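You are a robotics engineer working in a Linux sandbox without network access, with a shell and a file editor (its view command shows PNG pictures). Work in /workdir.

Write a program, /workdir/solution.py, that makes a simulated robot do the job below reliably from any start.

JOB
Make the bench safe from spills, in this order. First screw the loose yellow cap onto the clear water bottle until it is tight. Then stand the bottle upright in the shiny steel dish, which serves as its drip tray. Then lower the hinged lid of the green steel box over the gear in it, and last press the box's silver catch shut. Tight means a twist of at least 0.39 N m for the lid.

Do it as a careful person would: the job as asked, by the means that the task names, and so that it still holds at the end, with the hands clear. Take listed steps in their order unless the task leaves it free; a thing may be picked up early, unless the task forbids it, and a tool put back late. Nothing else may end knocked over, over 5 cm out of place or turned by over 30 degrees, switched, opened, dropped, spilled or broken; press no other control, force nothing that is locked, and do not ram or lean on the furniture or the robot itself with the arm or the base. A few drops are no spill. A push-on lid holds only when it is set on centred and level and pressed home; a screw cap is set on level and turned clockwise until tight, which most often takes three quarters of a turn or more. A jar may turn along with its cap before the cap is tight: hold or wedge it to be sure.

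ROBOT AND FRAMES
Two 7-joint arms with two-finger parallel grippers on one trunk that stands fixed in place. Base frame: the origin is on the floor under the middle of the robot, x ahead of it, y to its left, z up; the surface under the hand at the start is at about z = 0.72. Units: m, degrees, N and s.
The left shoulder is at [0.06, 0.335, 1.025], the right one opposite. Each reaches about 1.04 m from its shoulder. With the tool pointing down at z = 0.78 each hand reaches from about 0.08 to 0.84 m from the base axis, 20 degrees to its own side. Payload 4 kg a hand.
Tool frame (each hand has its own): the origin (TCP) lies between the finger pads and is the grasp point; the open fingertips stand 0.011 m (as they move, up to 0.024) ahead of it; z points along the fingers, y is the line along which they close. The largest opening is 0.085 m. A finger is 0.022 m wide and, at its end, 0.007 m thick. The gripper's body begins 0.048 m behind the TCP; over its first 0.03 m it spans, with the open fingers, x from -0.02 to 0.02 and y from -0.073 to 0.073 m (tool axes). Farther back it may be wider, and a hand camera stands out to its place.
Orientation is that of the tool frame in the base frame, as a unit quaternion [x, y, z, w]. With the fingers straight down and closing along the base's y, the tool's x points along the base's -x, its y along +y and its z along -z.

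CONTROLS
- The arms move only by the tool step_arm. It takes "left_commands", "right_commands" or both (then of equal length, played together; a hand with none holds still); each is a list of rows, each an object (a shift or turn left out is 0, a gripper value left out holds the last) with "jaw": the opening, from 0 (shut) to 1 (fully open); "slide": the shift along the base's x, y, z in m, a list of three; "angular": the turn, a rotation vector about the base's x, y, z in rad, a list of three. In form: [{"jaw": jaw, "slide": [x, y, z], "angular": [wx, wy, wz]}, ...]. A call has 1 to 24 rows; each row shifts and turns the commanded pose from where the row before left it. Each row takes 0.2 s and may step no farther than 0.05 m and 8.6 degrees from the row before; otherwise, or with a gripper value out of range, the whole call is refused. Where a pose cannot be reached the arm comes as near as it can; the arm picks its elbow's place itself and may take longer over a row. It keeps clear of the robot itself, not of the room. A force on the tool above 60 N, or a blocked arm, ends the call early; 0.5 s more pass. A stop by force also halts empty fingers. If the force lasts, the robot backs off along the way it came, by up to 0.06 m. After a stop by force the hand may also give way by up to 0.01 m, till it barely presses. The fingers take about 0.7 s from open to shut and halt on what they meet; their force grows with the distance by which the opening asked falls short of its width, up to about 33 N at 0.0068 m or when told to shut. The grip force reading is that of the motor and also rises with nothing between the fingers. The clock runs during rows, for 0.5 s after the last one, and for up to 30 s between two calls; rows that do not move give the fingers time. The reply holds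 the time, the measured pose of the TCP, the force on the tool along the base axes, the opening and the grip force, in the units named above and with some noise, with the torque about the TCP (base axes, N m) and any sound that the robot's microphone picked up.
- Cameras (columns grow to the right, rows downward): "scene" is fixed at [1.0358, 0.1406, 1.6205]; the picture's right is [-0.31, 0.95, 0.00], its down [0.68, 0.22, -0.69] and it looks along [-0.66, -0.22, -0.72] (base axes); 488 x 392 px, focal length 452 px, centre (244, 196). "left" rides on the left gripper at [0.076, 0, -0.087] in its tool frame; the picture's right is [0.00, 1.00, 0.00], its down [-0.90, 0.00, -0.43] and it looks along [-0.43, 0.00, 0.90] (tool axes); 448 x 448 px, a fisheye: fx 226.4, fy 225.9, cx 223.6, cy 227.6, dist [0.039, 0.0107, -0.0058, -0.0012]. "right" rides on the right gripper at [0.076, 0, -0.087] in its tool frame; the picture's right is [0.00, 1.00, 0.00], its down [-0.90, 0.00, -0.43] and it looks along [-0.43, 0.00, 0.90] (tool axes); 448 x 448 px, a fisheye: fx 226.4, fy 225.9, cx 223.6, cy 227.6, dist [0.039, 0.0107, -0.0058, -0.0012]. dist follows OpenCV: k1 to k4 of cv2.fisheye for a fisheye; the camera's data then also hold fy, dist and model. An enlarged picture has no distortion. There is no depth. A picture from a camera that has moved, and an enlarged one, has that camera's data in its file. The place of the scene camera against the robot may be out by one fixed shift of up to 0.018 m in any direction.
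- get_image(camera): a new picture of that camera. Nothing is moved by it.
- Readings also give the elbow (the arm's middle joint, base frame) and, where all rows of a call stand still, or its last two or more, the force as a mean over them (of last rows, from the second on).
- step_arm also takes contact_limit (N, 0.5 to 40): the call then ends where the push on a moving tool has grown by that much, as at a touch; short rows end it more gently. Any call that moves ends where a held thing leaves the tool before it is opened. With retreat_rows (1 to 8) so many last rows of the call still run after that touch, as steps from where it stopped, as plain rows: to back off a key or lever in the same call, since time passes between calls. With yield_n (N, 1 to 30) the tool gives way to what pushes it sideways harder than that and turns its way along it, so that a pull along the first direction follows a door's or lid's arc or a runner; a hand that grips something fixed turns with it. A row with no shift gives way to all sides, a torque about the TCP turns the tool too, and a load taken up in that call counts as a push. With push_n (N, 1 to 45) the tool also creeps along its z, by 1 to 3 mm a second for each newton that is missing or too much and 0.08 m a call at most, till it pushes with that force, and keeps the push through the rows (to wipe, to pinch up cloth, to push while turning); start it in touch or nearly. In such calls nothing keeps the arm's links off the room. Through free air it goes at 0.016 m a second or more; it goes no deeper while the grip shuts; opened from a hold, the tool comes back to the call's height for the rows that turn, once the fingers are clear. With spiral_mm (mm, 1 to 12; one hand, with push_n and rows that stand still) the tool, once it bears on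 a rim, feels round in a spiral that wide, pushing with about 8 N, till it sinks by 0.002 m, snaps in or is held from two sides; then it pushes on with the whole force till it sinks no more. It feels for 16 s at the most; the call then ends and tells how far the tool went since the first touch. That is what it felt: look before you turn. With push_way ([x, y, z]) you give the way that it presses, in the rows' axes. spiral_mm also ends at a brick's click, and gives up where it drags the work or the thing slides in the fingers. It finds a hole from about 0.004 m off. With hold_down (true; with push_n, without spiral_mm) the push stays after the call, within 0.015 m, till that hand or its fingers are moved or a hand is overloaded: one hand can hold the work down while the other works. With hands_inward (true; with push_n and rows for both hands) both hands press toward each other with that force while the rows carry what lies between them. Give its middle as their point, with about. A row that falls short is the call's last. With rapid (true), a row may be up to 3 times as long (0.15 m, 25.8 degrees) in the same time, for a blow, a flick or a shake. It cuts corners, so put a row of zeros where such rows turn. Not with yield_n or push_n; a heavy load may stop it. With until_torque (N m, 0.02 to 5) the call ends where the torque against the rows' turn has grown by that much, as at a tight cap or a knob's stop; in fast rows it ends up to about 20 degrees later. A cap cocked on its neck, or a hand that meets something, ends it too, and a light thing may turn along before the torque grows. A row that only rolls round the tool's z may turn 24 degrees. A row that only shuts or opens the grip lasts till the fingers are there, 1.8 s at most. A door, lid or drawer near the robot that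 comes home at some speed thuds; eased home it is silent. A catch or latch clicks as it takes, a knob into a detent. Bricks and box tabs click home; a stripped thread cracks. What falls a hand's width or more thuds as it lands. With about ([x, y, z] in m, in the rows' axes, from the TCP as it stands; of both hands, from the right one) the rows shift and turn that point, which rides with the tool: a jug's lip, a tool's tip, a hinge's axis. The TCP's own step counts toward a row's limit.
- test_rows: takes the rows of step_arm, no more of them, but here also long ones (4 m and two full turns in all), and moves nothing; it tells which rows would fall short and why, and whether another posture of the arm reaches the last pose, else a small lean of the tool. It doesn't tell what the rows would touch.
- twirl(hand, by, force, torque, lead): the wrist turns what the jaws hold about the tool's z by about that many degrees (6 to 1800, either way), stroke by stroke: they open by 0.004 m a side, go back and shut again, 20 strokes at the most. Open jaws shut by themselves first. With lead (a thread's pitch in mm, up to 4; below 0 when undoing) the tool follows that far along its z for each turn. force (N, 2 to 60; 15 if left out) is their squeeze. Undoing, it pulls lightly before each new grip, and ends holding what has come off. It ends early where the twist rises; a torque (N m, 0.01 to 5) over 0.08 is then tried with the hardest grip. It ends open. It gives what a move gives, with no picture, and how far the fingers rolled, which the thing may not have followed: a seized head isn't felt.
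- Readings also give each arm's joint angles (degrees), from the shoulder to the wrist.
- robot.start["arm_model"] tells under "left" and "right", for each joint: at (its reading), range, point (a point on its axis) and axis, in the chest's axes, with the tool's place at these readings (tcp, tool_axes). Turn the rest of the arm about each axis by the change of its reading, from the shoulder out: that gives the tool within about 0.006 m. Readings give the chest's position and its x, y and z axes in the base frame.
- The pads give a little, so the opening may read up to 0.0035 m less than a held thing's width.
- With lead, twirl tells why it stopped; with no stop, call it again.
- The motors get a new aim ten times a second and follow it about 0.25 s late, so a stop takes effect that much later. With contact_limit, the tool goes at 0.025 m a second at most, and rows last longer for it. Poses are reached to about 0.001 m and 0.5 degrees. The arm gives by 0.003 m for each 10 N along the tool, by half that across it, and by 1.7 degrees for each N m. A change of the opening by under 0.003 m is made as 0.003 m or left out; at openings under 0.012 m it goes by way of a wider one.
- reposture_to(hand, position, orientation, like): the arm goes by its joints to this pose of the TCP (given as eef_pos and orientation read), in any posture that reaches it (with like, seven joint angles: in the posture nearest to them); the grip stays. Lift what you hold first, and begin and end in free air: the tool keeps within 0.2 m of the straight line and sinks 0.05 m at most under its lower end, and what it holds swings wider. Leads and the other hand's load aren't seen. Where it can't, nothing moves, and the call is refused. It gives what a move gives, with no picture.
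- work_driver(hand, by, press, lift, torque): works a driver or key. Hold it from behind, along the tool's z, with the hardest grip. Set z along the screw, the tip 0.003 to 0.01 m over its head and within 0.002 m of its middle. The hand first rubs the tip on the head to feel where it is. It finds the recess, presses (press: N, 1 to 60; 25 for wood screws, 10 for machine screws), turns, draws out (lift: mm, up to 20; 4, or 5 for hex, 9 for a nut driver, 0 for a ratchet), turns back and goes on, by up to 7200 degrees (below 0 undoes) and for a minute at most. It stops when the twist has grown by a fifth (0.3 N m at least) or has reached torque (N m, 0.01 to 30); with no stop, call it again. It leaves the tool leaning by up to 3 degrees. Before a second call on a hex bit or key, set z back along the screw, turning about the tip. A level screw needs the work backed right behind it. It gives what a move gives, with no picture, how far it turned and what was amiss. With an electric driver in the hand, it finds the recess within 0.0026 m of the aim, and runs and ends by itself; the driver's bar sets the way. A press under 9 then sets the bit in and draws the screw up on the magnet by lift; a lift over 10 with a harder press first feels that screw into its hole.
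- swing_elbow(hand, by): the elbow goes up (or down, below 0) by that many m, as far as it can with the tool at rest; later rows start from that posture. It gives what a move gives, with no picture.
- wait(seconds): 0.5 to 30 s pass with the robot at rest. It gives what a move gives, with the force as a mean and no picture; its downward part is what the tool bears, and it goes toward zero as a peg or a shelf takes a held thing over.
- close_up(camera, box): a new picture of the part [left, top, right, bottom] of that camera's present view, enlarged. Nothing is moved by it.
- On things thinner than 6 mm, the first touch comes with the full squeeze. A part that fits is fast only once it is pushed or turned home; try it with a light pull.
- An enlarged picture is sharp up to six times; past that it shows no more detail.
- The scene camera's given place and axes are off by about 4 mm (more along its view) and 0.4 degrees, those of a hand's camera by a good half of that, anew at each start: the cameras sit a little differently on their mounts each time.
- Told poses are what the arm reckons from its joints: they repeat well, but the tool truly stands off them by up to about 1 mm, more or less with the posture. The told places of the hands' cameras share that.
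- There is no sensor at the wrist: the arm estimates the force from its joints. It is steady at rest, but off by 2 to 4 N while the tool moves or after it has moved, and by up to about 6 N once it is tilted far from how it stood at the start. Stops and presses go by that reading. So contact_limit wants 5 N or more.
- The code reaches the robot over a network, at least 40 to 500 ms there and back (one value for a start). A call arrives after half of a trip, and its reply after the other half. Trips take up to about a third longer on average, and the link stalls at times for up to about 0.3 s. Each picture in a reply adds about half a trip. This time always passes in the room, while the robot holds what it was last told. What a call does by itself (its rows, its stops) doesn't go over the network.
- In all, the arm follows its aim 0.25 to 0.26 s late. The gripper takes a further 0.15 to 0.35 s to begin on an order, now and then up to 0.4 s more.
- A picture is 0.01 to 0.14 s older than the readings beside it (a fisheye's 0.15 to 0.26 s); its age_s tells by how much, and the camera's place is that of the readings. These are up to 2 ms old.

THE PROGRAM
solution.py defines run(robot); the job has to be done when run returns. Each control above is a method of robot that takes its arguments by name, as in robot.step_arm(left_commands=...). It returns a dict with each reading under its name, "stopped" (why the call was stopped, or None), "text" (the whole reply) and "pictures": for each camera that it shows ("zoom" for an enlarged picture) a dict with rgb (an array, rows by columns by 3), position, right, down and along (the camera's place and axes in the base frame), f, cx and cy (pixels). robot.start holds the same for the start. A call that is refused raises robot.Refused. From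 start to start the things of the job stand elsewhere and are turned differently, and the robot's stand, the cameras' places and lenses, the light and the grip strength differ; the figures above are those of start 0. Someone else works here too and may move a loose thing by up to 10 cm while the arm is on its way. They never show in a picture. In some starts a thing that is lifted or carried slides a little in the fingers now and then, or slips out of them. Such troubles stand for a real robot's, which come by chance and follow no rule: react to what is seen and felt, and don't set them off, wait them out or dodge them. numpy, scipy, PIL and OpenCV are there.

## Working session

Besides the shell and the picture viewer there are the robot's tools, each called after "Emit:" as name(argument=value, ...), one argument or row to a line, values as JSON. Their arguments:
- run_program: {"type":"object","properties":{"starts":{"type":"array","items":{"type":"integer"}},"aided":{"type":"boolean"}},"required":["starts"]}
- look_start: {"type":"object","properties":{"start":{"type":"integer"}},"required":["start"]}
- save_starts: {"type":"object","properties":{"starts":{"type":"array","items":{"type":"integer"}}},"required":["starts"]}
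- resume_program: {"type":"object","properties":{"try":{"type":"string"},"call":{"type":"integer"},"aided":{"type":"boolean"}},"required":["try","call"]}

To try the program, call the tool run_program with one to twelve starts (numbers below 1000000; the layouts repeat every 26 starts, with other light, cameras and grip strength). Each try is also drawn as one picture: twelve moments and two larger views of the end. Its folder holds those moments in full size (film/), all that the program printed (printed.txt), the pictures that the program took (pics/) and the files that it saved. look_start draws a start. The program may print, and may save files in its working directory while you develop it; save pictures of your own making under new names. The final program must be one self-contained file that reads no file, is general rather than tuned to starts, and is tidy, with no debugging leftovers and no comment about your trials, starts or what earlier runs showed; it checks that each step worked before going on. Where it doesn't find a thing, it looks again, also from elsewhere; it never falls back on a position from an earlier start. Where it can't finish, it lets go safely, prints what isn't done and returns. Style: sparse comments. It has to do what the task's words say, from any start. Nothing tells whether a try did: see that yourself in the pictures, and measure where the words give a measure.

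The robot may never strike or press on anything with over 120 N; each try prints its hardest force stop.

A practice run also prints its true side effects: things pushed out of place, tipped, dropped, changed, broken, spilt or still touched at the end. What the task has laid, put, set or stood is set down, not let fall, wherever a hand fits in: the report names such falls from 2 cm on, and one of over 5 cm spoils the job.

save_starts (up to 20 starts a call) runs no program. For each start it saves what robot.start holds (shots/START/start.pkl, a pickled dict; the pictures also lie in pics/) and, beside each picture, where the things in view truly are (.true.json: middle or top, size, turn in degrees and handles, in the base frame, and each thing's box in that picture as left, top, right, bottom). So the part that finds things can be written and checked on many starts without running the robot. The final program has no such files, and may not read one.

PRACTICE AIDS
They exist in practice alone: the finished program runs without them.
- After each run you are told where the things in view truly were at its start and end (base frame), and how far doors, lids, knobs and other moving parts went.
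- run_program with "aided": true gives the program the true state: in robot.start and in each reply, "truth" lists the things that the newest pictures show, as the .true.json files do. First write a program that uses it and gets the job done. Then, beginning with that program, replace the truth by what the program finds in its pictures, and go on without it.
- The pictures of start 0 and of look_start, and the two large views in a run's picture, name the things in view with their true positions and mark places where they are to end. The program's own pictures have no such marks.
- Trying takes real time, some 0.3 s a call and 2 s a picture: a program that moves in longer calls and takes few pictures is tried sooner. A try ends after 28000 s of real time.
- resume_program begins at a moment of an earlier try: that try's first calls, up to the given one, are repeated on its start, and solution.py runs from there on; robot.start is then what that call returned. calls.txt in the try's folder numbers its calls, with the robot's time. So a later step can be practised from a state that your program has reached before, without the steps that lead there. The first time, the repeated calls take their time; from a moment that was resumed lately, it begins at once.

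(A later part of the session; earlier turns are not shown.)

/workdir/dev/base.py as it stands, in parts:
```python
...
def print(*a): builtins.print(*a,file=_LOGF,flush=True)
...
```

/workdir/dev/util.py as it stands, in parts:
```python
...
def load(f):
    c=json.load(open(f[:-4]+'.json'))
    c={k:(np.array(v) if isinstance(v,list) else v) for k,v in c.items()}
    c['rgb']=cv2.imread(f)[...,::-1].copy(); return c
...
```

View /tmp/a.png

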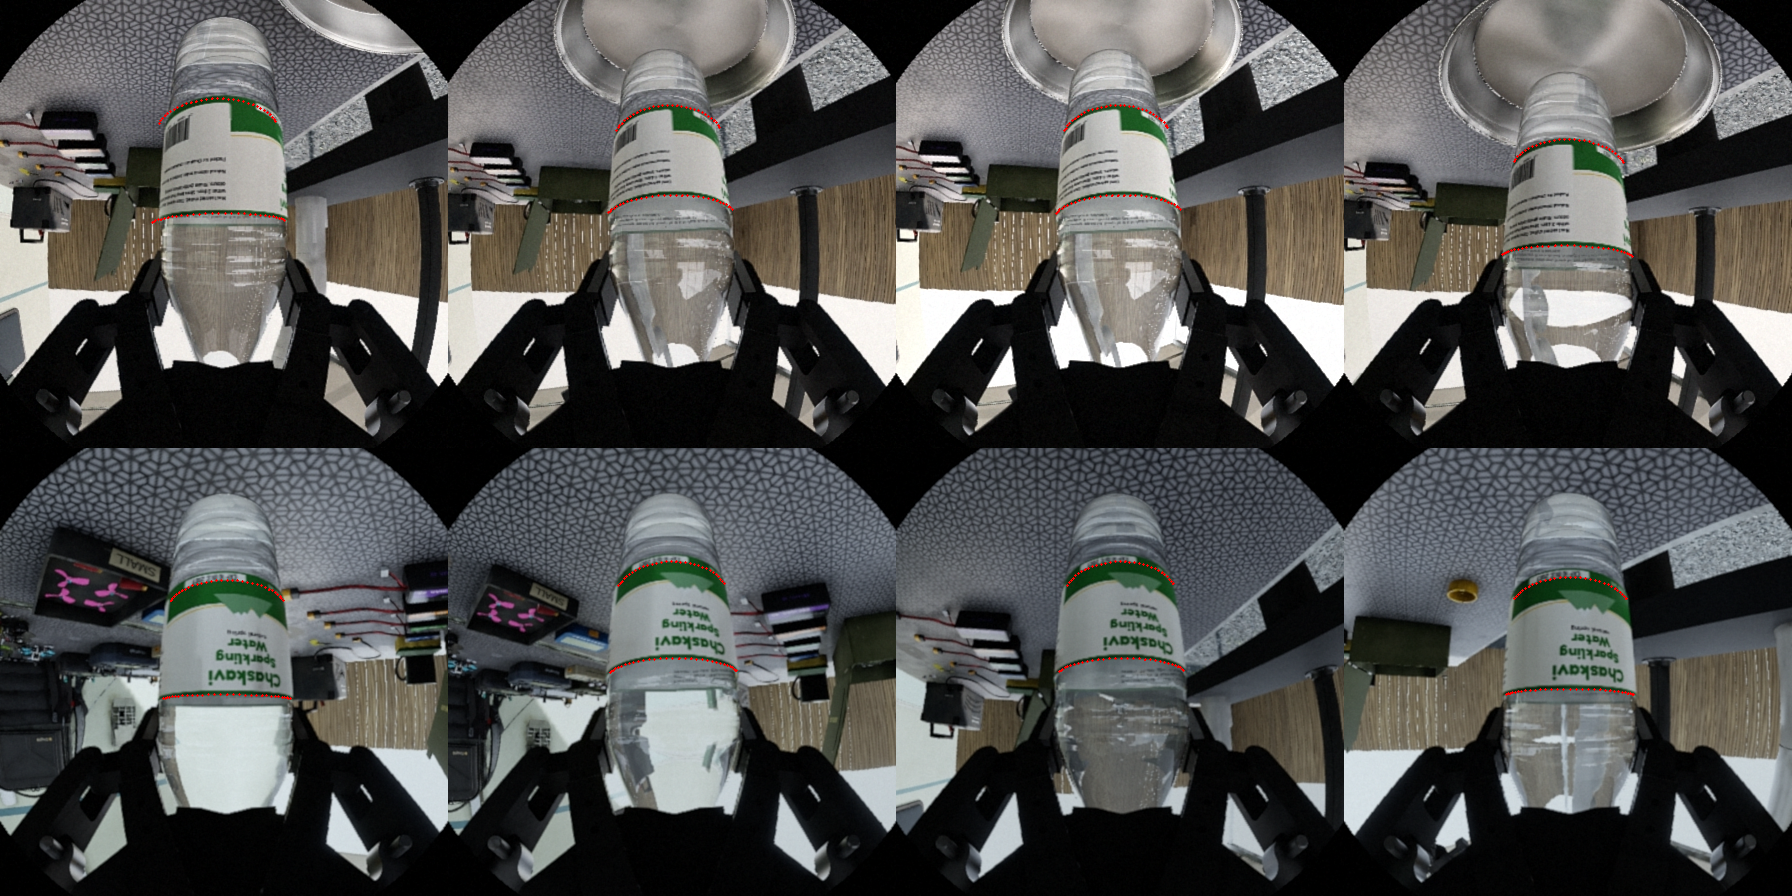

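```bash
cd /workdir && cat > dev/moved.py <<'E'
import sys,re,glob,json
import numpy as np
lay={}
for s in range(26):
    T={}
    for f in glob.glob(f'/workdir/shots/{s}/**/*.true.json',recursive=True)+glob.glob(f'/workdir/shots/{s+26}/**/*.true.json',recursive=True):
        j=json.load(open(f)); j=j if isinstance(j,list) else j.get('things',j)
        for t in j: T[t['name']]=np.array(t['centre'])
    lay[s]=T
for d in sys.argv[1:]:
    s=int(d.split('start')[-1])%26; T=open(d+'/dev.txt').read().split('\n'); L=lay[s]
    def first(pat):
        l=[l for l in T if re.search(pat,l)]
        return np.array([float(x) for x in re.search(r'\[(.*?)\]',l[0]).group(1).replace(',',' ').split()]) if l else np.full(3,np.nan)
    b=first('CALL.*grip_bottle/shut_on_bottle'); c=first('CALL.*pick_cap/shut_on_cap')
    h=L['battery box catch']; cap=np.array([h[0]+0.067,h[1]-0.246])
    db=np.linalg.norm(b[:2]-L['water bottle'][:2]); dc=np.linalg.norm(c[:2]-cap)
    if not(db<0.008 and dc<0.008): print(d,round(db,3),round(dc,3))
print('checked',len(sys.argv)-1)
E
python3 dev/moved.py runs/019_* runs/020_* runs/023_* runs/024_* runs/026_*
```

```text
runs/019_start12 0.001 nan
runs/019_start13 0.002 nan
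runs/019_start14 0.002 nan
runs/020_start15 0.001 nan
runs/020_start16 0.003 nan
runs/020_start17 0.001 nan
runs/020_start18 0.003 nan
runs/020_start19 0.003 nan
runs/020_start20 0.001 nan
runs/023_start22 nan nan
runs/023_start23 nan nan
checked 33
```

```bash
cd /workdir && ls && cat build.sh && wc -l dev/*.py && cat dev/vision.py
```

```text
__pycache__
build.sh
dev
mont.py
pics
runs
shots
show.py
solution.py
start0
tab.py
#!/bin/sh
cd /workdir
if [ "$1" = final ]; then cat dev/vision.py dev/job.py > solution.py; else cat dev/vision.py dev/job.py dev/logger.py > solution.py; fi
python3 -m py_compile solution.py && wc -l solution.py
    78 dev/base.py
    24 dev/e1.py
    21 dev/e2.py
    39 dev/e3.py
    12 dev/e4.py
    13 dev/e5.py
    14 dev/e6.py
    43 dev/e7.py
    17 dev/e8.py
     7 dev/ed.py
   806 dev/job.py
   802 dev/job_v23.py
    35 dev/kin.py
    13 dev/lg.py
    14 dev/lidgeo.py
    43 dev/logger.py
    17 dev/m1.py
    27 dev/m2.py
    19 dev/moved.py
   153 dev/p1.py
     9 dev/sl.py
    11 dev/st.py
    14 dev/sum.py
     8 dev/t1.py
    19 dev/t10.py
    12 dev/t2.py
    12 dev/t3.py
    24 dev/t4.py
    14 dev/t5.py
    36 dev/t6.py
    15 dev/t7.py
    11 dev/t8.py
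    39 dev/t9.py
    24 dev/tv.py
    22 dev/util.py
    11 dev/v.py
   357 dev/vision.py
  2835 total
"""Cap the water bottle, stand it in the steel dish, then shut and latch the green box."""
import cv2
import numpy as np
from scipy.optimize import least_squares
from scipy.spatial.transform import Rotation as Rot

TABLE = 0.72
UP = np.array([0.0, 0.0, 1.0])

# Sizes of the things; heights are above their own foot.
CAP_R, CAP_H = 0.016, 0.013
CAP_PROFILE = [(0.0159, -0.0065), (0.0155, 0.0038), (0.0145, 0.006)]
RING_R, RING_H, RING_Z = 0.0157, 0.005, 0.1995
BOTTLE_R, LABEL_Z = 0.032, (0.0645, 0.1125)
GRIP_Z = 0.115
CAP_TIGHT, CAP_SEATED, CAP_ON_RIM = 0.0105, 0.0135, 0.020   # the cap's middle above the neck ring
DISH_R, DISH_H, DISH_FLOOR = 0.074, 0.042, 0.014
# The box's frame lies in the middle of its hinge, with x pointing to the back.
BOX_H, BOX_DEPTH, BOX_HALF = 0.070, 0.161, 0.117
LID_OPEN, TAB_REACH, TAB_END = 105.0, 0.175, 0.084
CATCH_X = -0.169

GRID_STEP = 0.002
GRID = np.stack(np.meshgrid(np.arange(0.24, 1.0, GRID_STEP), np.arange(-0.64, 0.5, GRID_STEP),
                            indexing="ij"), -1)


def unit(v):
    return v / (np.linalg.norm(v, axis=-1, keepdims=True) + 1e-12)


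def at_height(p, z):
    return np.array([p[0], p[1], z])


def about_z(degrees):
    return Rot.from_euler("z", degrees, degrees=True)


def placed(pose, points):
    """Points of a thing in the base frame; a pose is a position followed by a rotation vector."""
    return pose[:3] + Rot.from_rotvec(pose[3:]).apply(points)


def level(position, yaw=0.0):
    return np.r_[position, 0.0, 0.0, np.radians(yaw)]


# ---------------------------------------------------------------- pictures

def project(pic, points):
    d = np.asarray(points, float) - pic["position"]
    x, y, z = d @ pic["right"], d @ pic["down"], d @ pic["along"]
    if pic.get("model") == "fisheye":
        r = np.hypot(x, y) + 1e-12
        t = np.minimum(np.arctan2(r, z), 1.5)
        scale = t * np.polyval([*pic["dist"][::-1], 1.0], t * t) / r
    else:
        scale = 1.0 / np.maximum(z, 1e-3)
    return np.stack([pic["cx"] + pic["f"] * x * scale, pic["cy"] + pic.get("fy", pic["f"]) * y * scale], -1)


def on_plane(pic, point, z):
    """Where the line of sight through a point meets the height z."""
    sight = point - pic["position"]
    return pic["position"] + sight * (z - pic["position"][2]) / sight[2]


def inside(pic, uv, margin=2):
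    h, w = pic["rgb"].shape[:2]
    ok = (uv[..., 0] > margin) & (uv[..., 0] < w - margin) & (uv[..., 1] > margin) & (uv[..., 1] < h - margin)
    if pic.get("model") == "fisheye":
        ok &= np.hypot(uv[..., 0] - pic["cx"], uv[..., 1] - pic["cy"]) < 1.12 * pic["f"] - margin
    return ok


def sample(image, uv):
    uv = uv.astype(np.float32)
    return cv2.remap(image, uv[..., 0], uv[..., 1], cv2.INTER_LINEAR, borderMode=cv2.BORDER_REPLICATE)


def channels(pic):
    return cv2.split(cv2.GaussianBlur(pic["rgb"].astype(np.float32), (0, 0), 0.6))


def yellow(pic):
    r, g, b = channels(pic)
    return np.clip((np.minimum(r, 1.3 * g) - b - 2 * np.maximum(g - r, 0)) / (r + 30) / 0.55, 0, 1.2)


def green(pic):
    r, g, b = channels(pic)
    return np.clip((g - np.maximum(r, b)) / (g + 30) / 0.3, 0, 1.2)


def olive(pic):
    r, g, b = channels(pic)
    tint = np.clip((g - b - 2 * np.maximum(r - g, 0) - np.maximum(g - 1.5 * r, 0)) / (g + 12) / 0.25, 0, 1)
    return tint * np.clip((230 - g) / 50, 0, 1)


def not_olive(pic):
    return 1 - olive(pic)


def warmth(pic):
    r, g, b = channels(pic)
    return (r - b) / (r + b + 30)


def brightness(pic):
    return np.log(sum(channels(pic)) / 3 + 20)


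# ---------------------------------------------------------------- searching the bench

def top_view(pic, image, z):
    """The image laid onto the plane at height z, and where it has data."""
    uv = project(pic, np.dstack([GRID, np.full(GRID.shape[:2], z)]))
    return sample(image, uv), inside(pic, uv)


def band_mean(image, inner, outer, bearing=0.0, spread=np.pi):
    n = int(outer / GRID_STEP) + 1
    i, j = np.mgrid[-n:n + 1, -n:n + 1] * GRID_STEP
    r = np.hypot(i, j)
    sector = np.cos(np.arctan2(j, i) - bearing) >= np.cos(spread)
    kernel = ((r >= inner) & (r <= outer) & sector).astype(np.float32)
    return cv2.filter2D(image.astype(np.float32), -1, kernel / kernel.sum())


def cap_score(pic, z):
    y, seen = top_view(pic, np.minimum(yellow(pic), 1), z)
    y *= seen
    sectors = np.sort([band_mean(y, 0.004, 0.015, k * np.pi / 4, np.pi / 8) for k in range(8)], 0)
    return (sectors[:3].mean(0) - 1.5 * band_mean(y, 0.027, 0.035)).clip(0)


def ring_score(pic):
    y, seen = top_view(pic, np.sqrt(np.clip(yellow(pic) - 0.1, 0, 0.6)), TABLE + RING_Z)
    y *= seen
    sectors = np.sort([band_mean(y, 0.011, 0.017, k * np.pi / 4, np.pi / 8) for k in range(8)], 0)
    return (sectors[1:4].mean(0) - 0.4 * band_mean(y, 0, 0.005) - 0.7 * band_mean(y, 0.025, 0.031)).clip(0)


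def dish_score(pic):
    """A round rim of the right size about a floor that is neither bluer nor much darker than the mat."""
    image, seen = top_view(pic, brightness(pic), TABLE + DISH_H)
    gx, gy = np.gradient(cv2.GaussianBlur(image, (0, 0), 1.0))
    weight = seen / (gx * gx + gy * gy + 0.04 ** 2)
    n = int(DISH_R / GRID_STEP) + 4
    i, j = np.mgrid[-n:n + 1, -n:n + 1]
    band = np.abs(np.hypot(i, j) * GRID_STEP - DISH_R) < 0.004
    angle = 2 * np.arctan2(j, i)
    rim = sum(cv2.filter2D((part * weight).astype(np.float32), -1, (wave * band / band.sum()).astype(np.float32))
              for part, wave in ((gx * gx - gy * gy, np.cos(angle)), (2 * gx * gy, np.sin(angle))))
    tint, _ = top_view(pic, np.clip(warmth(pic), -0.15, 0.1), TABLE + DISH_H * 0.7)
    warmer, lighter = (band_mean(v, 0, 0.06) - band_mean(v, 0.085, 0.1) for v in (tint, image))
    return rim.clip(0) * np.clip(1 + warmer / 0.025, 0, 1) * np.clip(2 + lighter / 0.2, 0, 1)


def bare_mat(pic):
    """Where the bench shows nothing but its grey mat."""
    smooth = cv2.GaussianBlur(pic["rgb"].astype(np.float32), (0, 0), 2)
    colour, seen = top_view(pic, np.log(smooth + 15), TABLE)
    off = colour - np.median(colour[seen], 0)
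    return seen & (np.ptp(off, axis=-1) < 0.12) & (np.abs(off.mean(-1)) < 0.5)


def peaks(score, z, least, near=None, within=0.14, count=3):
    """The best places of a score over the bench."""
    score = score.copy()
    if near is not None:
        score[np.linalg.norm(GRID - near[:2], axis=-1) > within] = 0
    found = []
    while len(found) < count and score.max() > least:
        xy = GRID[np.unravel_index(score.argmax(), score.shape)]
        found.append(at_height(xy, z))
        score[np.linalg.norm(GRID - xy, axis=-1) < 0.03] = 0
    return found


# ---------------------------------------------------------------- outlines
# An outline gives, for an eye in the thing's own frame, edge points with their directions along and outward.

def circle(radius, z, angles, axial):
    radial = np.c_[np.cos(angles), np.sin(angles), 0 * angles]
    return np.stack([radius * radial + z * UP, np.cross(UP, radial), radial + axial * UP], 1)


def line(a, b, outward, count=14):
    a, b = np.array(a, float), np.array(b, float)
    return np.array([[a + s * (b - a), unit(b - a), outward] for s in np.linspace(0.05, 0.95, count)])


def round_thing(profile, sector=(0, 180)):
    """The silhouette of a turned shape, given by (radius, height) from the bottom up; sector counts from the eye."""
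    profile = np.array(profile)
    walls = np.r_[[[0, -1]], unit(np.diff(profile, axis=0)[:, ::-1] * [1, -1]), [[0, 1]]]
    off = np.radians(np.arange(sector[0] + 2.5, sector[1], 5))
    off = np.r_[-off, off]

    def outline(eye):
        bearing, away = np.arctan2(eye[1], eye[0]), np.hypot(eye[0], eye[1])
        parts = []
        for (r, z), below, above in zip(profile, walls, walls[1:]):
            if z > profile[0, 1] or eye[2] > z:
                sight = np.c_[away * np.cos(off) - r, np.full(len(off), eye[2] - z)]
                radial, axial = below + above
                parts.append(circle(r, z, bearing + off[(sight @ below > 0) != (sight @ above > 0)], axial / radial))
        if away > 2 * abs(eye[2]):
            (r, low), (_, high) = profile[0], profile[-1]
            for a in bearing + np.arccos(min(1.0, r / away)) * np.array([-1, 1]):
                out = np.array([np.cos(a), np.sin(a), 0])
                parts.append(line(r * out + low * UP, r * out + high * UP, out, 5))
        return np.concatenate(parts)
    return outline


cap_outline = round_thing(CAP_PROFILE)
cap_top_outline = round_thing(CAP_PROFILE, sector=(85, 180))
capped_outline = round_thing([(RING_R, -CAP_TIGHT - RING_H / 2), *CAP_PROFILE[1:]])
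ring_outline = round_thing([(RING_R, -RING_H / 2), (RING_R, RING_H / 2)], sector=(0, 105))


def label_outline(eye):
    """The label's green borders, about the place where the bottle is gripped."""
    angles = np.arctan2(eye[1], eye[0]) + np.radians(np.arange(-60, 61, 4))
    parts = [circle(BOTTLE_R, z - GRIP_Z, angles, 0) for z in LABEL_Z]
    parts[0][:, 2], parts[1][:, 2] = -UP, UP
    return np.concatenate(parts)


def dish_outline(eye):
    return circle(DISH_R, 0.0, np.radians(np.arange(0, 360, 4)), 0)


def box_outline(lid_angle):
    def outline(eye):
        t = np.radians(lid_angle)
        e = np.array([-np.cos(t), 0, np.sin(t)])
        side, back = np.array([0.0, 1, 0]), np.array([1.0, 0, 0])
        shut = lid_angle < 1
        top = 0.003 * UP if shut else 0 * UP
        front = -BOX_DEPTH * back + (top if eye[0] > -BOX_DEPTH else -BOX_H * UP)
        parts = [line(front - BOX_HALF * side, front + BOX_HALF * side, -back, 24)]
        for s in (-1, 1):
            edge = s * BOX_HALF * side + (top if s * eye[1] < BOX_HALF else -BOX_H * UP)
            parts.append(line(edge, edge - BOX_DEPTH * back, s * side))
            if not shut:
                parts.append(line(s * BOX_HALF * side, s * BOX_HALF * side + BOX_DEPTH * e, s * side))
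        if shut:
            parts.append(line(top - 0.002 * back - BOX_HALF * side, top - 0.002 * back + BOX_HALF * side, back))
        else:
            parts.append(line(0.1625 * e - BOX_HALF * side, 0.1625 * e + 0.035 * side, e, 20))
        return np.concatenate(parts)
    return outline


def tongue_outline(eye):
    """The part of the shut catch that lies over the lid, about the catch's pivot."""
    sides = [line((0.0095, w, 0), (0.0175, w, 0), (0, np.sign(w), 0), 10) for w in (-0.005, 0.005)]
    return np.concatenate([*sides, line((0.021, -0.002, 0), (0.021, 0.002, 0), (1, 0, 0), 4)])


def edge_normals(pic, outline, pose):
    turn = Rot.from_rotvec(pose[3:])
    edges = outline(turn.inv().apply(pic["position"] - pose[:3]))
    points = placed(pose, edges[:, 0])
    uv = project(pic, points)
    along = unit(project(pic, points + 1e-4 * turn.apply(edges[:, 1])) - uv)
    normal = along[:, ::-1] * [1, -1]
    normal *= np.sign(np.sum(normal * (project(pic, points + 1e-4 * turn.apply(edges[:, 2])) - uv), 1))[:, None]
    nudged = project(pic, points + 1e-4 * unit(np.cross(points - pic["position"], turn.apply(edges[:, 1]))))
    scale = np.abs(np.sum((nudged - uv) * normal, 1)) / 1e-4
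    keep = inside(pic, uv, 5)
    return edges[keep, 0], uv[keep], along[keep], normal[keep], scale[keep], len(edges)


def fit(pics, feature, outline, start, sigma, reaches, contrast=0.3, either_way=False):
    """Pulls an outline onto the edges in the pictures; gives the pose and the share of it that was found.

    sigma tells how far the pose may be off in the thing's own axes, reaches how far to search in each round."""
    images = [feature(pic) for pic in pics]
    sigma = np.array(sigma, float)
    free = np.flatnonzero(sigma)
    steps = np.linspace(-1.25, 1.25, 51)
    x, share = np.zeros(len(free)), 0.0

    def pose_of(x):
        change = np.zeros(6)
        change[free] = x * sigma[free]
        return np.r_[placed(start, change[:3]), (Rot.from_rotvec(start[3:]) * Rot.from_rotvec(change[3:])).as_rotvec()]

    for reach in reaches:
        found, total = [], 0
        for pic, image in zip(pics, images):
            points, uv, along, normal, scale, count = edge_normals(pic, outline, pose_of(x))
            total += count
            if len(points) == 0:
                continue
            span = np.maximum(reach * scale, 3.0)[:, None]
            track = uv[:, None] + (span * steps)[..., None] * normal[:, None]
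            profile = np.mean([sample(image, track + k * 0.2 * span[..., None] * along[:, None])
                               for k in (-1, -0.5, 0, 0.5, 1)], 0)
            drop = profile[:, :-10] - profile[:, 10:]
            slope = sum(profile[:, 5 - k:46 - k] - profile[:, 5 + k:46 + k] for k in range(1, 6))
            if either_way:
                drop, slope = np.abs(drop), np.abs(slope)
            best = (slope * (1 - 0.3 * steps[5:-5] ** 2)).argmax(1)
            weight = np.clip(drop[np.arange(len(best)), best] / contrast - 0.5, 0, 1)
            target = uv + span * steps[5 + best][:, None] * normal
            found.append((pic, points, normal / (0.15 * span), target, weight))
        if not found:
            return pose_of(x), 0.0
        weights = np.concatenate([f[4] for f in found])

        def misses(x):
            return np.concatenate([np.sum((project(pic, placed(pose_of(x), points)) - target) * normal, 1)
                                   for pic, points, normal, target, _ in found])

        def residuals(x):
            r = misses(x)
            return np.r_[0.4 * weights * np.sign(r) * np.sqrt(np.log1p(r * r)), x]

        x = least_squares(residuals, x, max_nfev=30).x
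        share = np.sum((weights > 0.4) & (np.abs(misses(x)) < 2)) / total
    return pose_of(x), share


def looks_hollow(pic, cap):
    """Whether a cap that lies flat is dark inside its rim all round, as it is with the open side up."""
    angles = np.radians(np.arange(0, 360, 10))
    rings = np.array([circle(r, CAP_H / 2, angles, 0)[:, 0] for r in np.arange(0.004, 0.0161, 0.0005)])
    shade = sample(channels(pic)[0], project(pic, cap + rings))
    return np.mean(shade[:-8].min(0) < 0.72 * shade[-8:].max(0)) > 0.7


def search_box(pics, lid_angle):
    """A rough pose of the box: where its outline has olive inside and none outside."""
    images = [cv2.GaussianBlur(olive(pic), (0, 0), 1.5) for pic in pics]
    mass = sum(band_mean(np.multiply(*top_view(pic, image, TABLE + BOX_H)), 0, 0.13)
               for pic, image in zip(pics, images))
    middle = GRID[np.unravel_index(mass.argmax(), mass.shape)]
    shifts = np.mgrid[-0.14:0.141:0.01, -0.12:0.121:0.01, 0:1].reshape(3, -1).T
    best = (-np.inf, None)
    for yaw in range(-45, 46, 5):
        guess = level(at_height(middle, TABLE + BOX_H), yaw)
        score = 0
        for pic, image in zip(pics, images):
            edges = box_outline(lid_angle)(about_z(-yaw).apply(pic["position"] - guess[:3]))
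            for way in (-1, 1):
                uv = project(pic, placed(guess, edges[:, 0] + way * 0.01 * edges[:, 2]) + shifts[:, None])
                score = score - way * (sample(image, uv) * inside(pic, uv)).mean(1)
        if score.max() > best[0]:
            best = (score.max(), level(guess[:3] + shifts[score.argmax()], yaw))
    return best[1]
```

```bash
cd /workdir && sed -n 1,420p dev/job.py
```

```text
# ---------------------------------------------------------------- the arms

SHOULDER = {"left": np.array([0.06, 0.335]), "right": np.array([0.06, -0.335])}
FULL_OPENING = 0.085
TIP_AHEAD = 0.0225
TOUCH_N = 6
# Balls (x, y, z, radius in the tool frame) that fill the half-open hand: fingers, knuckles, body, camera, wrist.
HAND_BALLS = np.array([[0, -0.031, 0.01, 0.013], [0, 0.031, 0.01, 0.013], [0, -0.045, -0.05, 0.025],
                       [0, 0.045, -0.05, 0.025], [0, 0, -0.11, 0.045], [0.072, 0, -0.095, 0.03],
                       [0, 0, -0.2, 0.05], [0, 0, -0.28, 0.06]])
HOLD_PITCH = 30
HOLD_POSTURE = [-45, 58, -25, 100, -45, 50, -42]


class Setback(Exception):
    """A step went wrong in a way that letting go and looking again may mend."""


def tool(yaw, pitch=90):
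    """Fingers pointing pitch degrees below the level, toward yaw, with the camera on the near side."""
    return about_z(yaw) * Rot.from_euler("y", pitch - 90, degrees=True) * Rot.from_quat([0, 1, 0, 0])


def heading(rot):
    """The yaw of a tool, counted within the turn that the left wrist can make."""
    y = rot.apply([0, 1, 0])
    return (np.degrees(np.arctan2(-y[0], y[1])) + 45) % 360 - 45


def toward(yaw):
    return about_z(yaw).apply([1.0, 0, 0])


def apart(a, b):
    return np.linalg.norm(np.asarray(a)[..., :2] - np.asarray(b)[..., :2], axis=-1)


def from_segment(points, a, b):
    points, a, b = np.asarray(points)[..., :2], np.asarray(a)[..., :2], np.asarray(b)[..., :2]
    s = np.clip(np.sum((points - a) * (b - a), -1) / (np.sum((b - a) ** 2, -1) + 1e-12), 0, 1)
    return np.linalg.norm(points - a - s[..., None] * (b - a), axis=-1)


def bearing(v):
    return np.degrees(np.arctan2(v[1], v[0]))


def cells(points):
    index = np.rint((points[..., :2] - GRID[0, 0]) / GRID_STEP).astype(int).clip(0, np.array(GRID.shape[:2]) - 1)
    return index[..., 0], index[..., 1]


def hold_yaw(place):
    """The way to point at the bottle that leaves the right wrist at an easy distance from its shoulder."""
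    d = place[:2] - SHOULDER["right"]
    reach, hand, wrist = np.linalg.norm(d), 0.27, 0.5
    cos = np.clip((reach ** 2 + hand ** 2 - wrist ** 2) / (2 * reach * hand), -0.3, np.cos(np.radians(35)))
    return bearing(d) + np.degrees(np.arccos(cos))


class Hand:
    def __init__(self, robot, name, readings):
        self.robot, self.name, self.readings = robot, name, readings
        self.lens_shift = np.zeros(3)

    @property
    def pos(self):
        return np.array(self.readings[self.name + "_eef_pos"], float)

    @property
    def rot(self):
        return Rot.from_quat(self.readings[self.name + "_orientation"])

    @property
    def width(self):
        return self.readings[self.name + "_width"]

    def call(self, control, **arguments):
        reply = getattr(self.robot, control)(**arguments)
        self.readings.update(reply)
        return reply

    def play(self, rows, **options):
        for i in range(0, len(rows), 24):
            stopped = self.call("step_arm", **{self.name + "_commands": rows[i:i + 24]}, **options)["stopped"]
            if stopped:
                return stopped
        return None

    def rows_through(self, poses, step, turn):
        rows, pos, rot = [], self.pos, self.rot
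        for goal, goal_rot in poses:
            yaw, goal_yaw = (heading(rot), heading(goal_rot)) if self.name == "left" else (0, 0)
            base = about_z(-yaw) * rot
            lean = (about_z(-goal_yaw) * goal_rot * base.inv()).as_rotvec()
            angle = np.degrees(np.linalg.norm(lean)) + abs(goal_yaw - yaw)
            n = int(np.ceil(max(1, np.linalg.norm(goal - pos) / step, angle / turn)))
            way = [about_z(yaw + (goal_yaw - yaw) * s) * Rot.from_rotvec(lean * s) * base
                   for s in np.linspace(0, 1, n + 1)]
            rows += [{"slide": ((goal - pos) / n).tolist(), "angular": (b * a.inv()).as_rotvec().tolist()}
                     for a, b in zip(way, way[1:])]
            pos, rot = goal, goal_rot
        return rows

    def follow(self, poses, step=0.04, turn=8):
        goal, rot = poses[-1]
        for way in (poses, poses[-1:]):
            stopped = self.play(self.rows_through(way, step, turn))
            if stopped:
                raise Setback(f"the {self.name} hand was {stopped}")
            if np.linalg.norm(goal - self.pos) < 0.005 and (rot * self.rot.inv()).magnitude() < 0.06:
                return
        raise Setback(f"the {self.name} hand cannot reach {np.round(goal, 3)}")

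    def go(self, goal, rot=None, **options):
        self.follow([(np.array(goal, float), self.rot if rot is None else rot)], **options)

    def go_exactly(self, goal, rot, **options):
        for _ in range(3):
            self.go(goal, rot, **options)
            if np.linalg.norm(goal - self.pos) < 0.0006:
                break

    def rise(self, z, **options):
        if self.pos[2] < z - 0.003:
            self.go(at_height(self.pos, z), **options)

    def withdraw(self, z, rot=None):
        """Rises toward z as far as the arm allows, drawing back a little if it is stretched."""
        out = self.pos[:2] - SHOULDER[self.name]
        goal = at_height(SHOULDER[self.name] + out * min(1.0, 0.6 / np.linalg.norm(out)), z)
        if self.pos[2] < z - 0.003:
            self.play(self.rows_through([(goal, self.rot if rot is None else rot)], 0.04, 8))

    def feel(self, goal, rot=None):
        """Creeps toward the goal; tells whether it touched something on the way."""
        rows = self.rows_through([(np.array(goal, float), self.rot if rot is None else rot)], 0.002, 8)
        return self.play(rows, contact_limit=TOUCH_N) is not None

    def open_to(self, width):
        self.play([{"jaw": min(1.0, width / FULL_OPENING)}])

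    def reposture(self, goal, rot, like):
        reply = self.call("reposture_to", hand=self.name, position=[float(v) for v in goal],
                          orientation=rot.as_quat().tolist(), like=like)
        if reply["stopped"]:
            raise Setback(f"the {self.name} arm was {reply['stopped']}")

    def corrected(self, pic):
        pic = {k: np.asarray(v) if isinstance(v, list) else v for k, v in pic.items()}
        return dict(pic, position=pic["position"] + self.rot.apply(self.lens_shift))

    def look(self):
        return self.corrected(self.robot.get_image(camera=self.name)["pictures"][self.name])

    def zoom(self, pic, place, radius):
        """An enlarged picture of a ball of this radius in the present view."""
        size = pic["rgb"].shape[0]
        half = int(np.clip(pic["f"] * radius / np.linalg.norm(place - pic["position"]), 38, size / 2 - 1))
        u, v = (int(c) for c in np.clip(project(pic, place), half, size - half))
        reply = self.robot.close_up(camera=self.name, box=[u - half, v - half, u + half, v + half])
        return self.corrected(reply["pictures"]["zoom"])


# ---------------------------------------------------------------- the job

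LOOKOUT = {"left": ([0.48, 0.25, 1.12], tool(10, 80), [11, 12, 0, 84, 0, 74, 158]),
           "right": ([0.52, -0.38, 1.12], tool(-25, 80), [-5, 15, 0, 82, 0, 75, 160])}
VIEWPOINTS = [("left", *LOOKOUT["left"][:2]), ("right", *LOOKOUT["right"][:2]),
              ("left", [0.50, 0.04, 1.12], tool(-10, 80)), ("right", [0.60, -0.16, 1.12], tool(-5, 78)),
              ("right", [0.42, -0.20, 1.16], tool(-10, 90)), ("right", [0.66, -0.32, 1.10], tool(-25, 80)),
              ("left", [0.62, 0.08, 1.10], tool(-10, 80)), ("left", [0.42, 0.15, 1.16], tool(0, 90))]
DISH_LOOKOUT = ([0.50, 0.0, 1.16], tool(-22, 76))
CLOSE_ROUNDS = [0.008, 0.004, 0.002, 0.0013]
ALL_ROUNDS = [0.012, 0.008, 0.004, 0.002, 0.002]
LOOSE = [0.008, 0.008, 0.008, 0, 0, 0]
LEFT_REACH, WRIST_REACH = 0.63, 0.7
CAPPING_YAW = 45
TIPPING_YAW, TIPPING_PITCHES = 165, (55, 145)
ALL_YAWS = range(0, 271, 15)
CARRY_Z = 1.0
OVER_RIM = DISH_H + 0.025
TORQUE = 0.6
ATTEMPTS = 12


def lid_pose(box, angle):
    """The left hand with the lid's tab between its fingers, coming in from the side of the box."""
    t, pitch = np.radians([angle, np.interp(angle, [15, 45, LID_OPEN], [35, 42, 80])])
    along, normal = np.array([-np.cos(t), 0, np.sin(t)]), np.array([np.sin(t), 0, np.cos(t)])
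    z = np.cos(pitch) * toward(-80) - np.sin(pitch) * UP
    y = unit(normal - z * (normal @ z))
    x = np.cross(y, z)
    corner = TAB_REACH * along + [0, TAB_END, 0]
    tcp = corner + np.interp(angle, [10, 60], [-0.0045, 0]) * x + 0.011 * y - (TIP_AHEAD - 0.014) * z
    return placed(box, tcp), Rot.from_rotvec(box[3:]) * Rot.from_matrix(np.c_[x, y, z])


def catch_pose(box, angle, z, gap=0.0):
    """Shut fingers beside the catch's tongue when that has turned by angle from open."""
    tcp = [CATCH_X, 0, 0] + 0.018 * toward(angle - 90) - (0.011 + gap) * toward(angle)
    return at_height(placed(box, tcp), z), tool(np.degrees(box[5]) + 90 + angle)


class Job:
    def __init__(self, robot):
        readings = dict(robot.start)
        self.left, self.right = Hand(robot, "left", readings), Hand(robot, "right", readings)
        self.bottle = self.cap = self.dish = self.box = self.bare = self.neck_sight = None
        self.capped = False
        self.holding_bottle = self.holding_cap = False

    # ------------------------------------------------------------ looking

    def measure_cap(self, hand, pic, guess):
        """The cap near the guess: its middle, the bearing of its axis if it stands on edge, and if it lies right."""
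        pic = hand.zoom(pic, guess, 0.04)
        flat = on_plane(pic, guess, TABLE + CAP_H / 2)
        pose, share = fit([pic], yellow, cap_outline, level(flat), LOOSE, ALL_ROUNDS)
        if share > 0.8 and abs(pose[2] - flat[2]) < 0.022:
            return on_plane(pic, pose[:3], flat[2]), None, not looks_hollow(pic, pose[:3])
        upright = on_plane(pic, guess, TABLE + CAP_R)
        turns = [Rot.from_euler("yz", [90, bearing(pic["position"] - upright) + yaw], degrees=True)
                 for yaw in range(-75, 76, 30)]
        pose, share = max((fit([pic], yellow, cap_outline, np.r_[upright, turn.as_rotvec()],
                               [0.004, 0.008, 0.008, 0.3, 0, 0], ALL_ROUNDS) for turn in turns), key=lambda f: f[1])
        if share > 0.8:
            return on_plane(pic, pose[:3], upright[2]), bearing(Rot.from_rotvec(pose[3:]).apply(UP)), False
        return None, None, False

    def bottle_top(self, foot):
        """Where the bottle shows yellow: its neck ring, or the cap over that."""
        return foot + (RING_Z + CAP_TIGHT * self.capped) * UP

    def measure_top(self, hand, pic, foot):
        top, outline = self.bottle_top(foot), capped_outline if self.capped else ring_outline
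        pose, share = fit([hand.zoom(pic, top, 0.04)], yellow, outline, level(top), LOOSE, ALL_ROUNDS)
        return pose[:3] if share > 0.55 and abs(pose[2] - top[2]) < 0.022 else None

    def measure_bottle(self, hand, pic, foot):
        """The foot of the upright bottle near this guess, from a picture taken above it."""
        top = self.measure_top(hand, pic, foot)
        return None if top is None else at_height(on_plane(pic, top, self.bottle_top(foot)[2]), foot[2])

    def bottle_stands(self, play):
        """Whether the right camera, from the side, sees the bottle's top within this play of its place."""
        pic = self.right.look()
        top = self.measure_top(self.right, pic, self.bottle)
        if top is None:
            return False
        off, sight = top - self.bottle_top(self.bottle), unit(top - pic["position"])
        return np.linalg.norm(np.cross(off, sight)) < play and abs(off @ sight) < play + 0.016

    def search_bottle(self, hand, pic):
        for self.capped in (True, False):
            score = cap_score(pic, self.bottle_top(TABLE * UP)[2]) - 0.5 if self.capped else ring_score(pic)
            for guess in peaks(score, TABLE, 0.17):
                foot = self.measure_bottle(hand, pic, guess) if apart(guess, pic["position"]) < 0.5 else None
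                if foot is not None:
                    return foot
        return None

    def search_cap(self, hand, pic):
        z = TABLE + CAP_H / 2
        for guess in peaks(cap_score(pic, z), z, 0.3):
            cap = self.measure_cap(hand, pic, guess)[0]
            if cap is not None:
                return cap
        return None

    def measure_box(self, pics, lid_angle, guess=None):
        guess = search_box(pics, lid_angle) if guess is None else guess
        return fit(pics, olive, box_outline(lid_angle), guess, [0.02, 0.02, 0, 0, 0, 0.1], [0.02, 0.012, 0.007])

    def to_lookout(self, hand):
        hand.withdraw(1.08)
        hand.reposture(*LOOKOUT[hand.name])

    def survey(self):
        """Finds the bottle, the cap, the dish and the box, from as many viewpoints as it takes."""
        if self.holding_bottle:
            raise Setback("the right hand still holds the bottle")
        self.bottle = self.cap = self.dish = self.box = None
        self.bare = np.zeros(GRID.shape[:2], bool)
        for hand in sorted((self.left, self.right), key=lambda h: -abs(h.pos[1])):
            self.to_lookout(hand)
        rims = []
        for name, position, rot in VIEWPOINTS:
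            hand, other = (self.left, self.right) if name == "left" else (self.right, self.left)
            if apart(other.pos, position) < 0.33:
                other.go(*LOOKOUT[other.name][:2])
            hand.go(position, rot)
            pic = hand.look()
            self.bare |= bare_mat(pic)
            rims.append(dish_score(pic))
            if self.bottle is None:
                self.bottle = self.search_bottle(hand, pic)
            if self.cap is None and not self.capped:
                self.cap = self.search_cap(hand, pic)
            if self.box is None and name == "left":
                box, share = self.measure_box([pic], LID_OPEN)
                self.box = box if share > 0.5 else None
            if len(rims) >= 4:
                self.dish = next(iter(peaks(np.sort(rims, 0)[-2:].mean(0), TABLE + DISH_FLOOR, 0.42)), None)
                found = {"bottle": self.bottle, "cap": self.bottle if self.capped else self.cap,
                         "dish": self.dish, "box": self.box}
                missing = [thing for thing, place in found.items() if place is None]
                if not missing:
                    return
        raise Setback("cannot find the " + " or the ".join(missing))

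    def from_box(self, points):
        """How far points lie from the box and from the space under its open lid."""
        local = (np.asarray(points)[..., :2] - self.box[:2]) @ about_z(np.degrees(self.box[5])).as_matrix()[:2, :2]
        return np.linalg.norm((np.abs(local - [-0.065, 0]) - [0.11, BOX_HALF]).clip(0), axis=-1)

    def from_clutter(self):
        """A map of the distance to the nearest thing on the bench other than the bottle and the cap."""
        bare = self.bare | (apart(GRID, self.bottle) < 0.06)
        if self.cap is not None:
            bare |= apart(GRID, self.cap) < 0.03
        bare = cv2.morphologyEx(bare.astype(np.uint8), cv2.MORPH_CLOSE, np.ones((4, 4), np.uint8))
        room = cv2.distanceTransform(bare, cv2.DIST_L2, 5) * GRID_STEP
        return np.minimum.reduce([room, apart(GRID, self.dish) - DISH_R, self.from_box(GRID)])

    # ------------------------------------------------------------ the bottle

    def locate_bottle(self):
        """A close look from above, with the bottle's top in the middle of the picture."""
        right = self.right
        if apart(self.left.pos, self.bottle) < 0.35:
            self.left.go(*LOOKOUT["left"][:2])
        if apart(self.bottle, self.dish) < DISH_R - BOTTLE_R:
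            self.bottle = at_height(self.bottle, self.dish[2])
        rot = tool(bearing(self.bottle[:2] - SHOULDER["right"]) - 15, 70)
        right.go(self.bottle_top(self.bottle) - rot.apply([0, 0, 0.1]), rot)
        pic = right.look()
        foot = self.measure_bottle(right, pic, self.bottle)
        if foot is None:
            raise Setback("the bottle is no longer where it stood")
        self.bottle = foot
        right.withdraw(1.1)

    def grip_bottle(self):
        """Comes in from the side by stages, looking at each whether the bottle still stands there."""
        right = self.right
        yaw = hold_yaw(self.bottle)
        rot = tool(yaw, HOLD_PITCH)
        right.reposture(self.bottle + (GRIP_Z + 0.27) * UP - 0.11 * toward(yaw), rot, HOLD_POSTURE)
        for back, up in ((0.11, 0.16), (0.11, 0.05), (0.075, 0.045), (0.048, 0.045)):
            right.go(self.bottle + (GRIP_Z + up) * UP - back * toward(yaw), rot, step=0.03)
            if not self.bottle_stands(0.009):
                raise Setback("the bottle is no longer where it stood")
        right.go(self.bottle + GRIP_Z * UP, rot, step=0.015)
        self.shut_on_bottle()

    def shut_on_bottle(self):
        right = self.right
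        right.open_to(0)
        if not 0.05 < right.width < 0.07:
            raise Setback("the fingers missed the bottle")
        self.holding_bottle = True
        self.bottle = at_height(right.pos, self.bottle[2])
        label = self.measure_label(0)
        if label is not None:
            right.lens_shift += right.rot.inv().apply(self.bottle + GRIP_Z * UP - label[:3])

    def measure_label(self, tilt):
        right = self.right
        upright = right.rot * tool(0, HOLD_PITCH).inv()
        pic = right.zoom(right.look(), right.pos - 0.03 * UP, 0.058)
        pose, share = fit([pic], green, label_outline, np.r_[right.pos, upright.as_rotvec()],
                          [0.003, 0.003, 0.012, 0, tilt, 0], [0.022, 0.012, 0.005, 0.002], contrast=0.2)
        return pose if share > 0.55 else None

    def bottle_in_hand(self):
        """The foot and the attitude of the held bottle, as it now sits in the fingers."""
        right = self.right
        if right.width < 0.05:
            self.holding_bottle = False
            raise Setback("the bottle slipped out of the fingers")
        label = self.measure_label(0.15)
        if label is None:
            return right.pos - GRIP_Z * UP, right.rot * tool(0, HOLD_PITCH).inv()
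        return placed(label, -GRIP_Z * UP), Rot.from_rotvec(label[3:])

    def carry_bottle(self, foot_goal, yaw, step):
        """Takes the bottle's foot to the goal, standing it upright on the way."""
        right = self.right
        foot, attitude = self.bottle_in_hand()
        turn = about_z(yaw) * attitude.inv()
        right.go(foot_goal + turn.apply(right.pos - foot), turn * right.rot, step=step, turn=3)

    def lower_bottle(self, floor):
        """Lowers the bottle till it stands; gives how far above the floor that was."""
        right = self.right
        self.carry_bottle(floor + 0.008 * UP, heading(right.rot), 0.008)
        foot, _ = self.bottle_in_hand()
        hang = right.pos[2] - foot[2]
        right.feel(at_height(right.pos, floor[2] + hang - 0.008))
        return right.pos[2] - hang - floor[2]

    def work_spot(self):
        """The nearest bare place where the left hand gets at both the neck and the cap, and how high to carry."""
        room = self.from_clutter()
        spots, spot_room = GRID[::5, ::5].reshape(-1, 2), room[::5, ::5].ravel()
        way = self.bottle[:2] + np.linspace(0, 1, 40)[:, None, None] * (spots - self.bottle[:2])
        way_room = room[cells(way)]
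        blocked = way_room.min(0) < min(BOTTLE_R + 0.008, way_room[0, 0] - 0.003)
        cost = apart(spots, self.bottle) + 20 * (BOTTLE_R + 0.018 - spot_room).clip(0)
        cost += 20 * ((apart(spots, SHOULDER["left"]) - LEFT_REACH).clip(0) + (0.1 - self.from_box(spots)).clip(0)
                      + (0.37 - spots[:, 0]).clip(0) + (spots[:, 1] - 0.02).clip(0))
        if not self.capped:
            blocked |= from_segment(self.cap, self.bottle[:2], spots) < BOTTLE_R + CAP_R + 0.01
            arms = np.array([from_segment(self.cap, p, p - 0.3 * toward(hold_yaw(p))[:2]) for p in spots])
            cost += 20 * (0.13 - arms).clip(0)
        best = np.argmin(cost + 0.15 * blocked)
        return at_height(spots[best], TABLE), OVER_RIM if blocked[best] else 0.015
```

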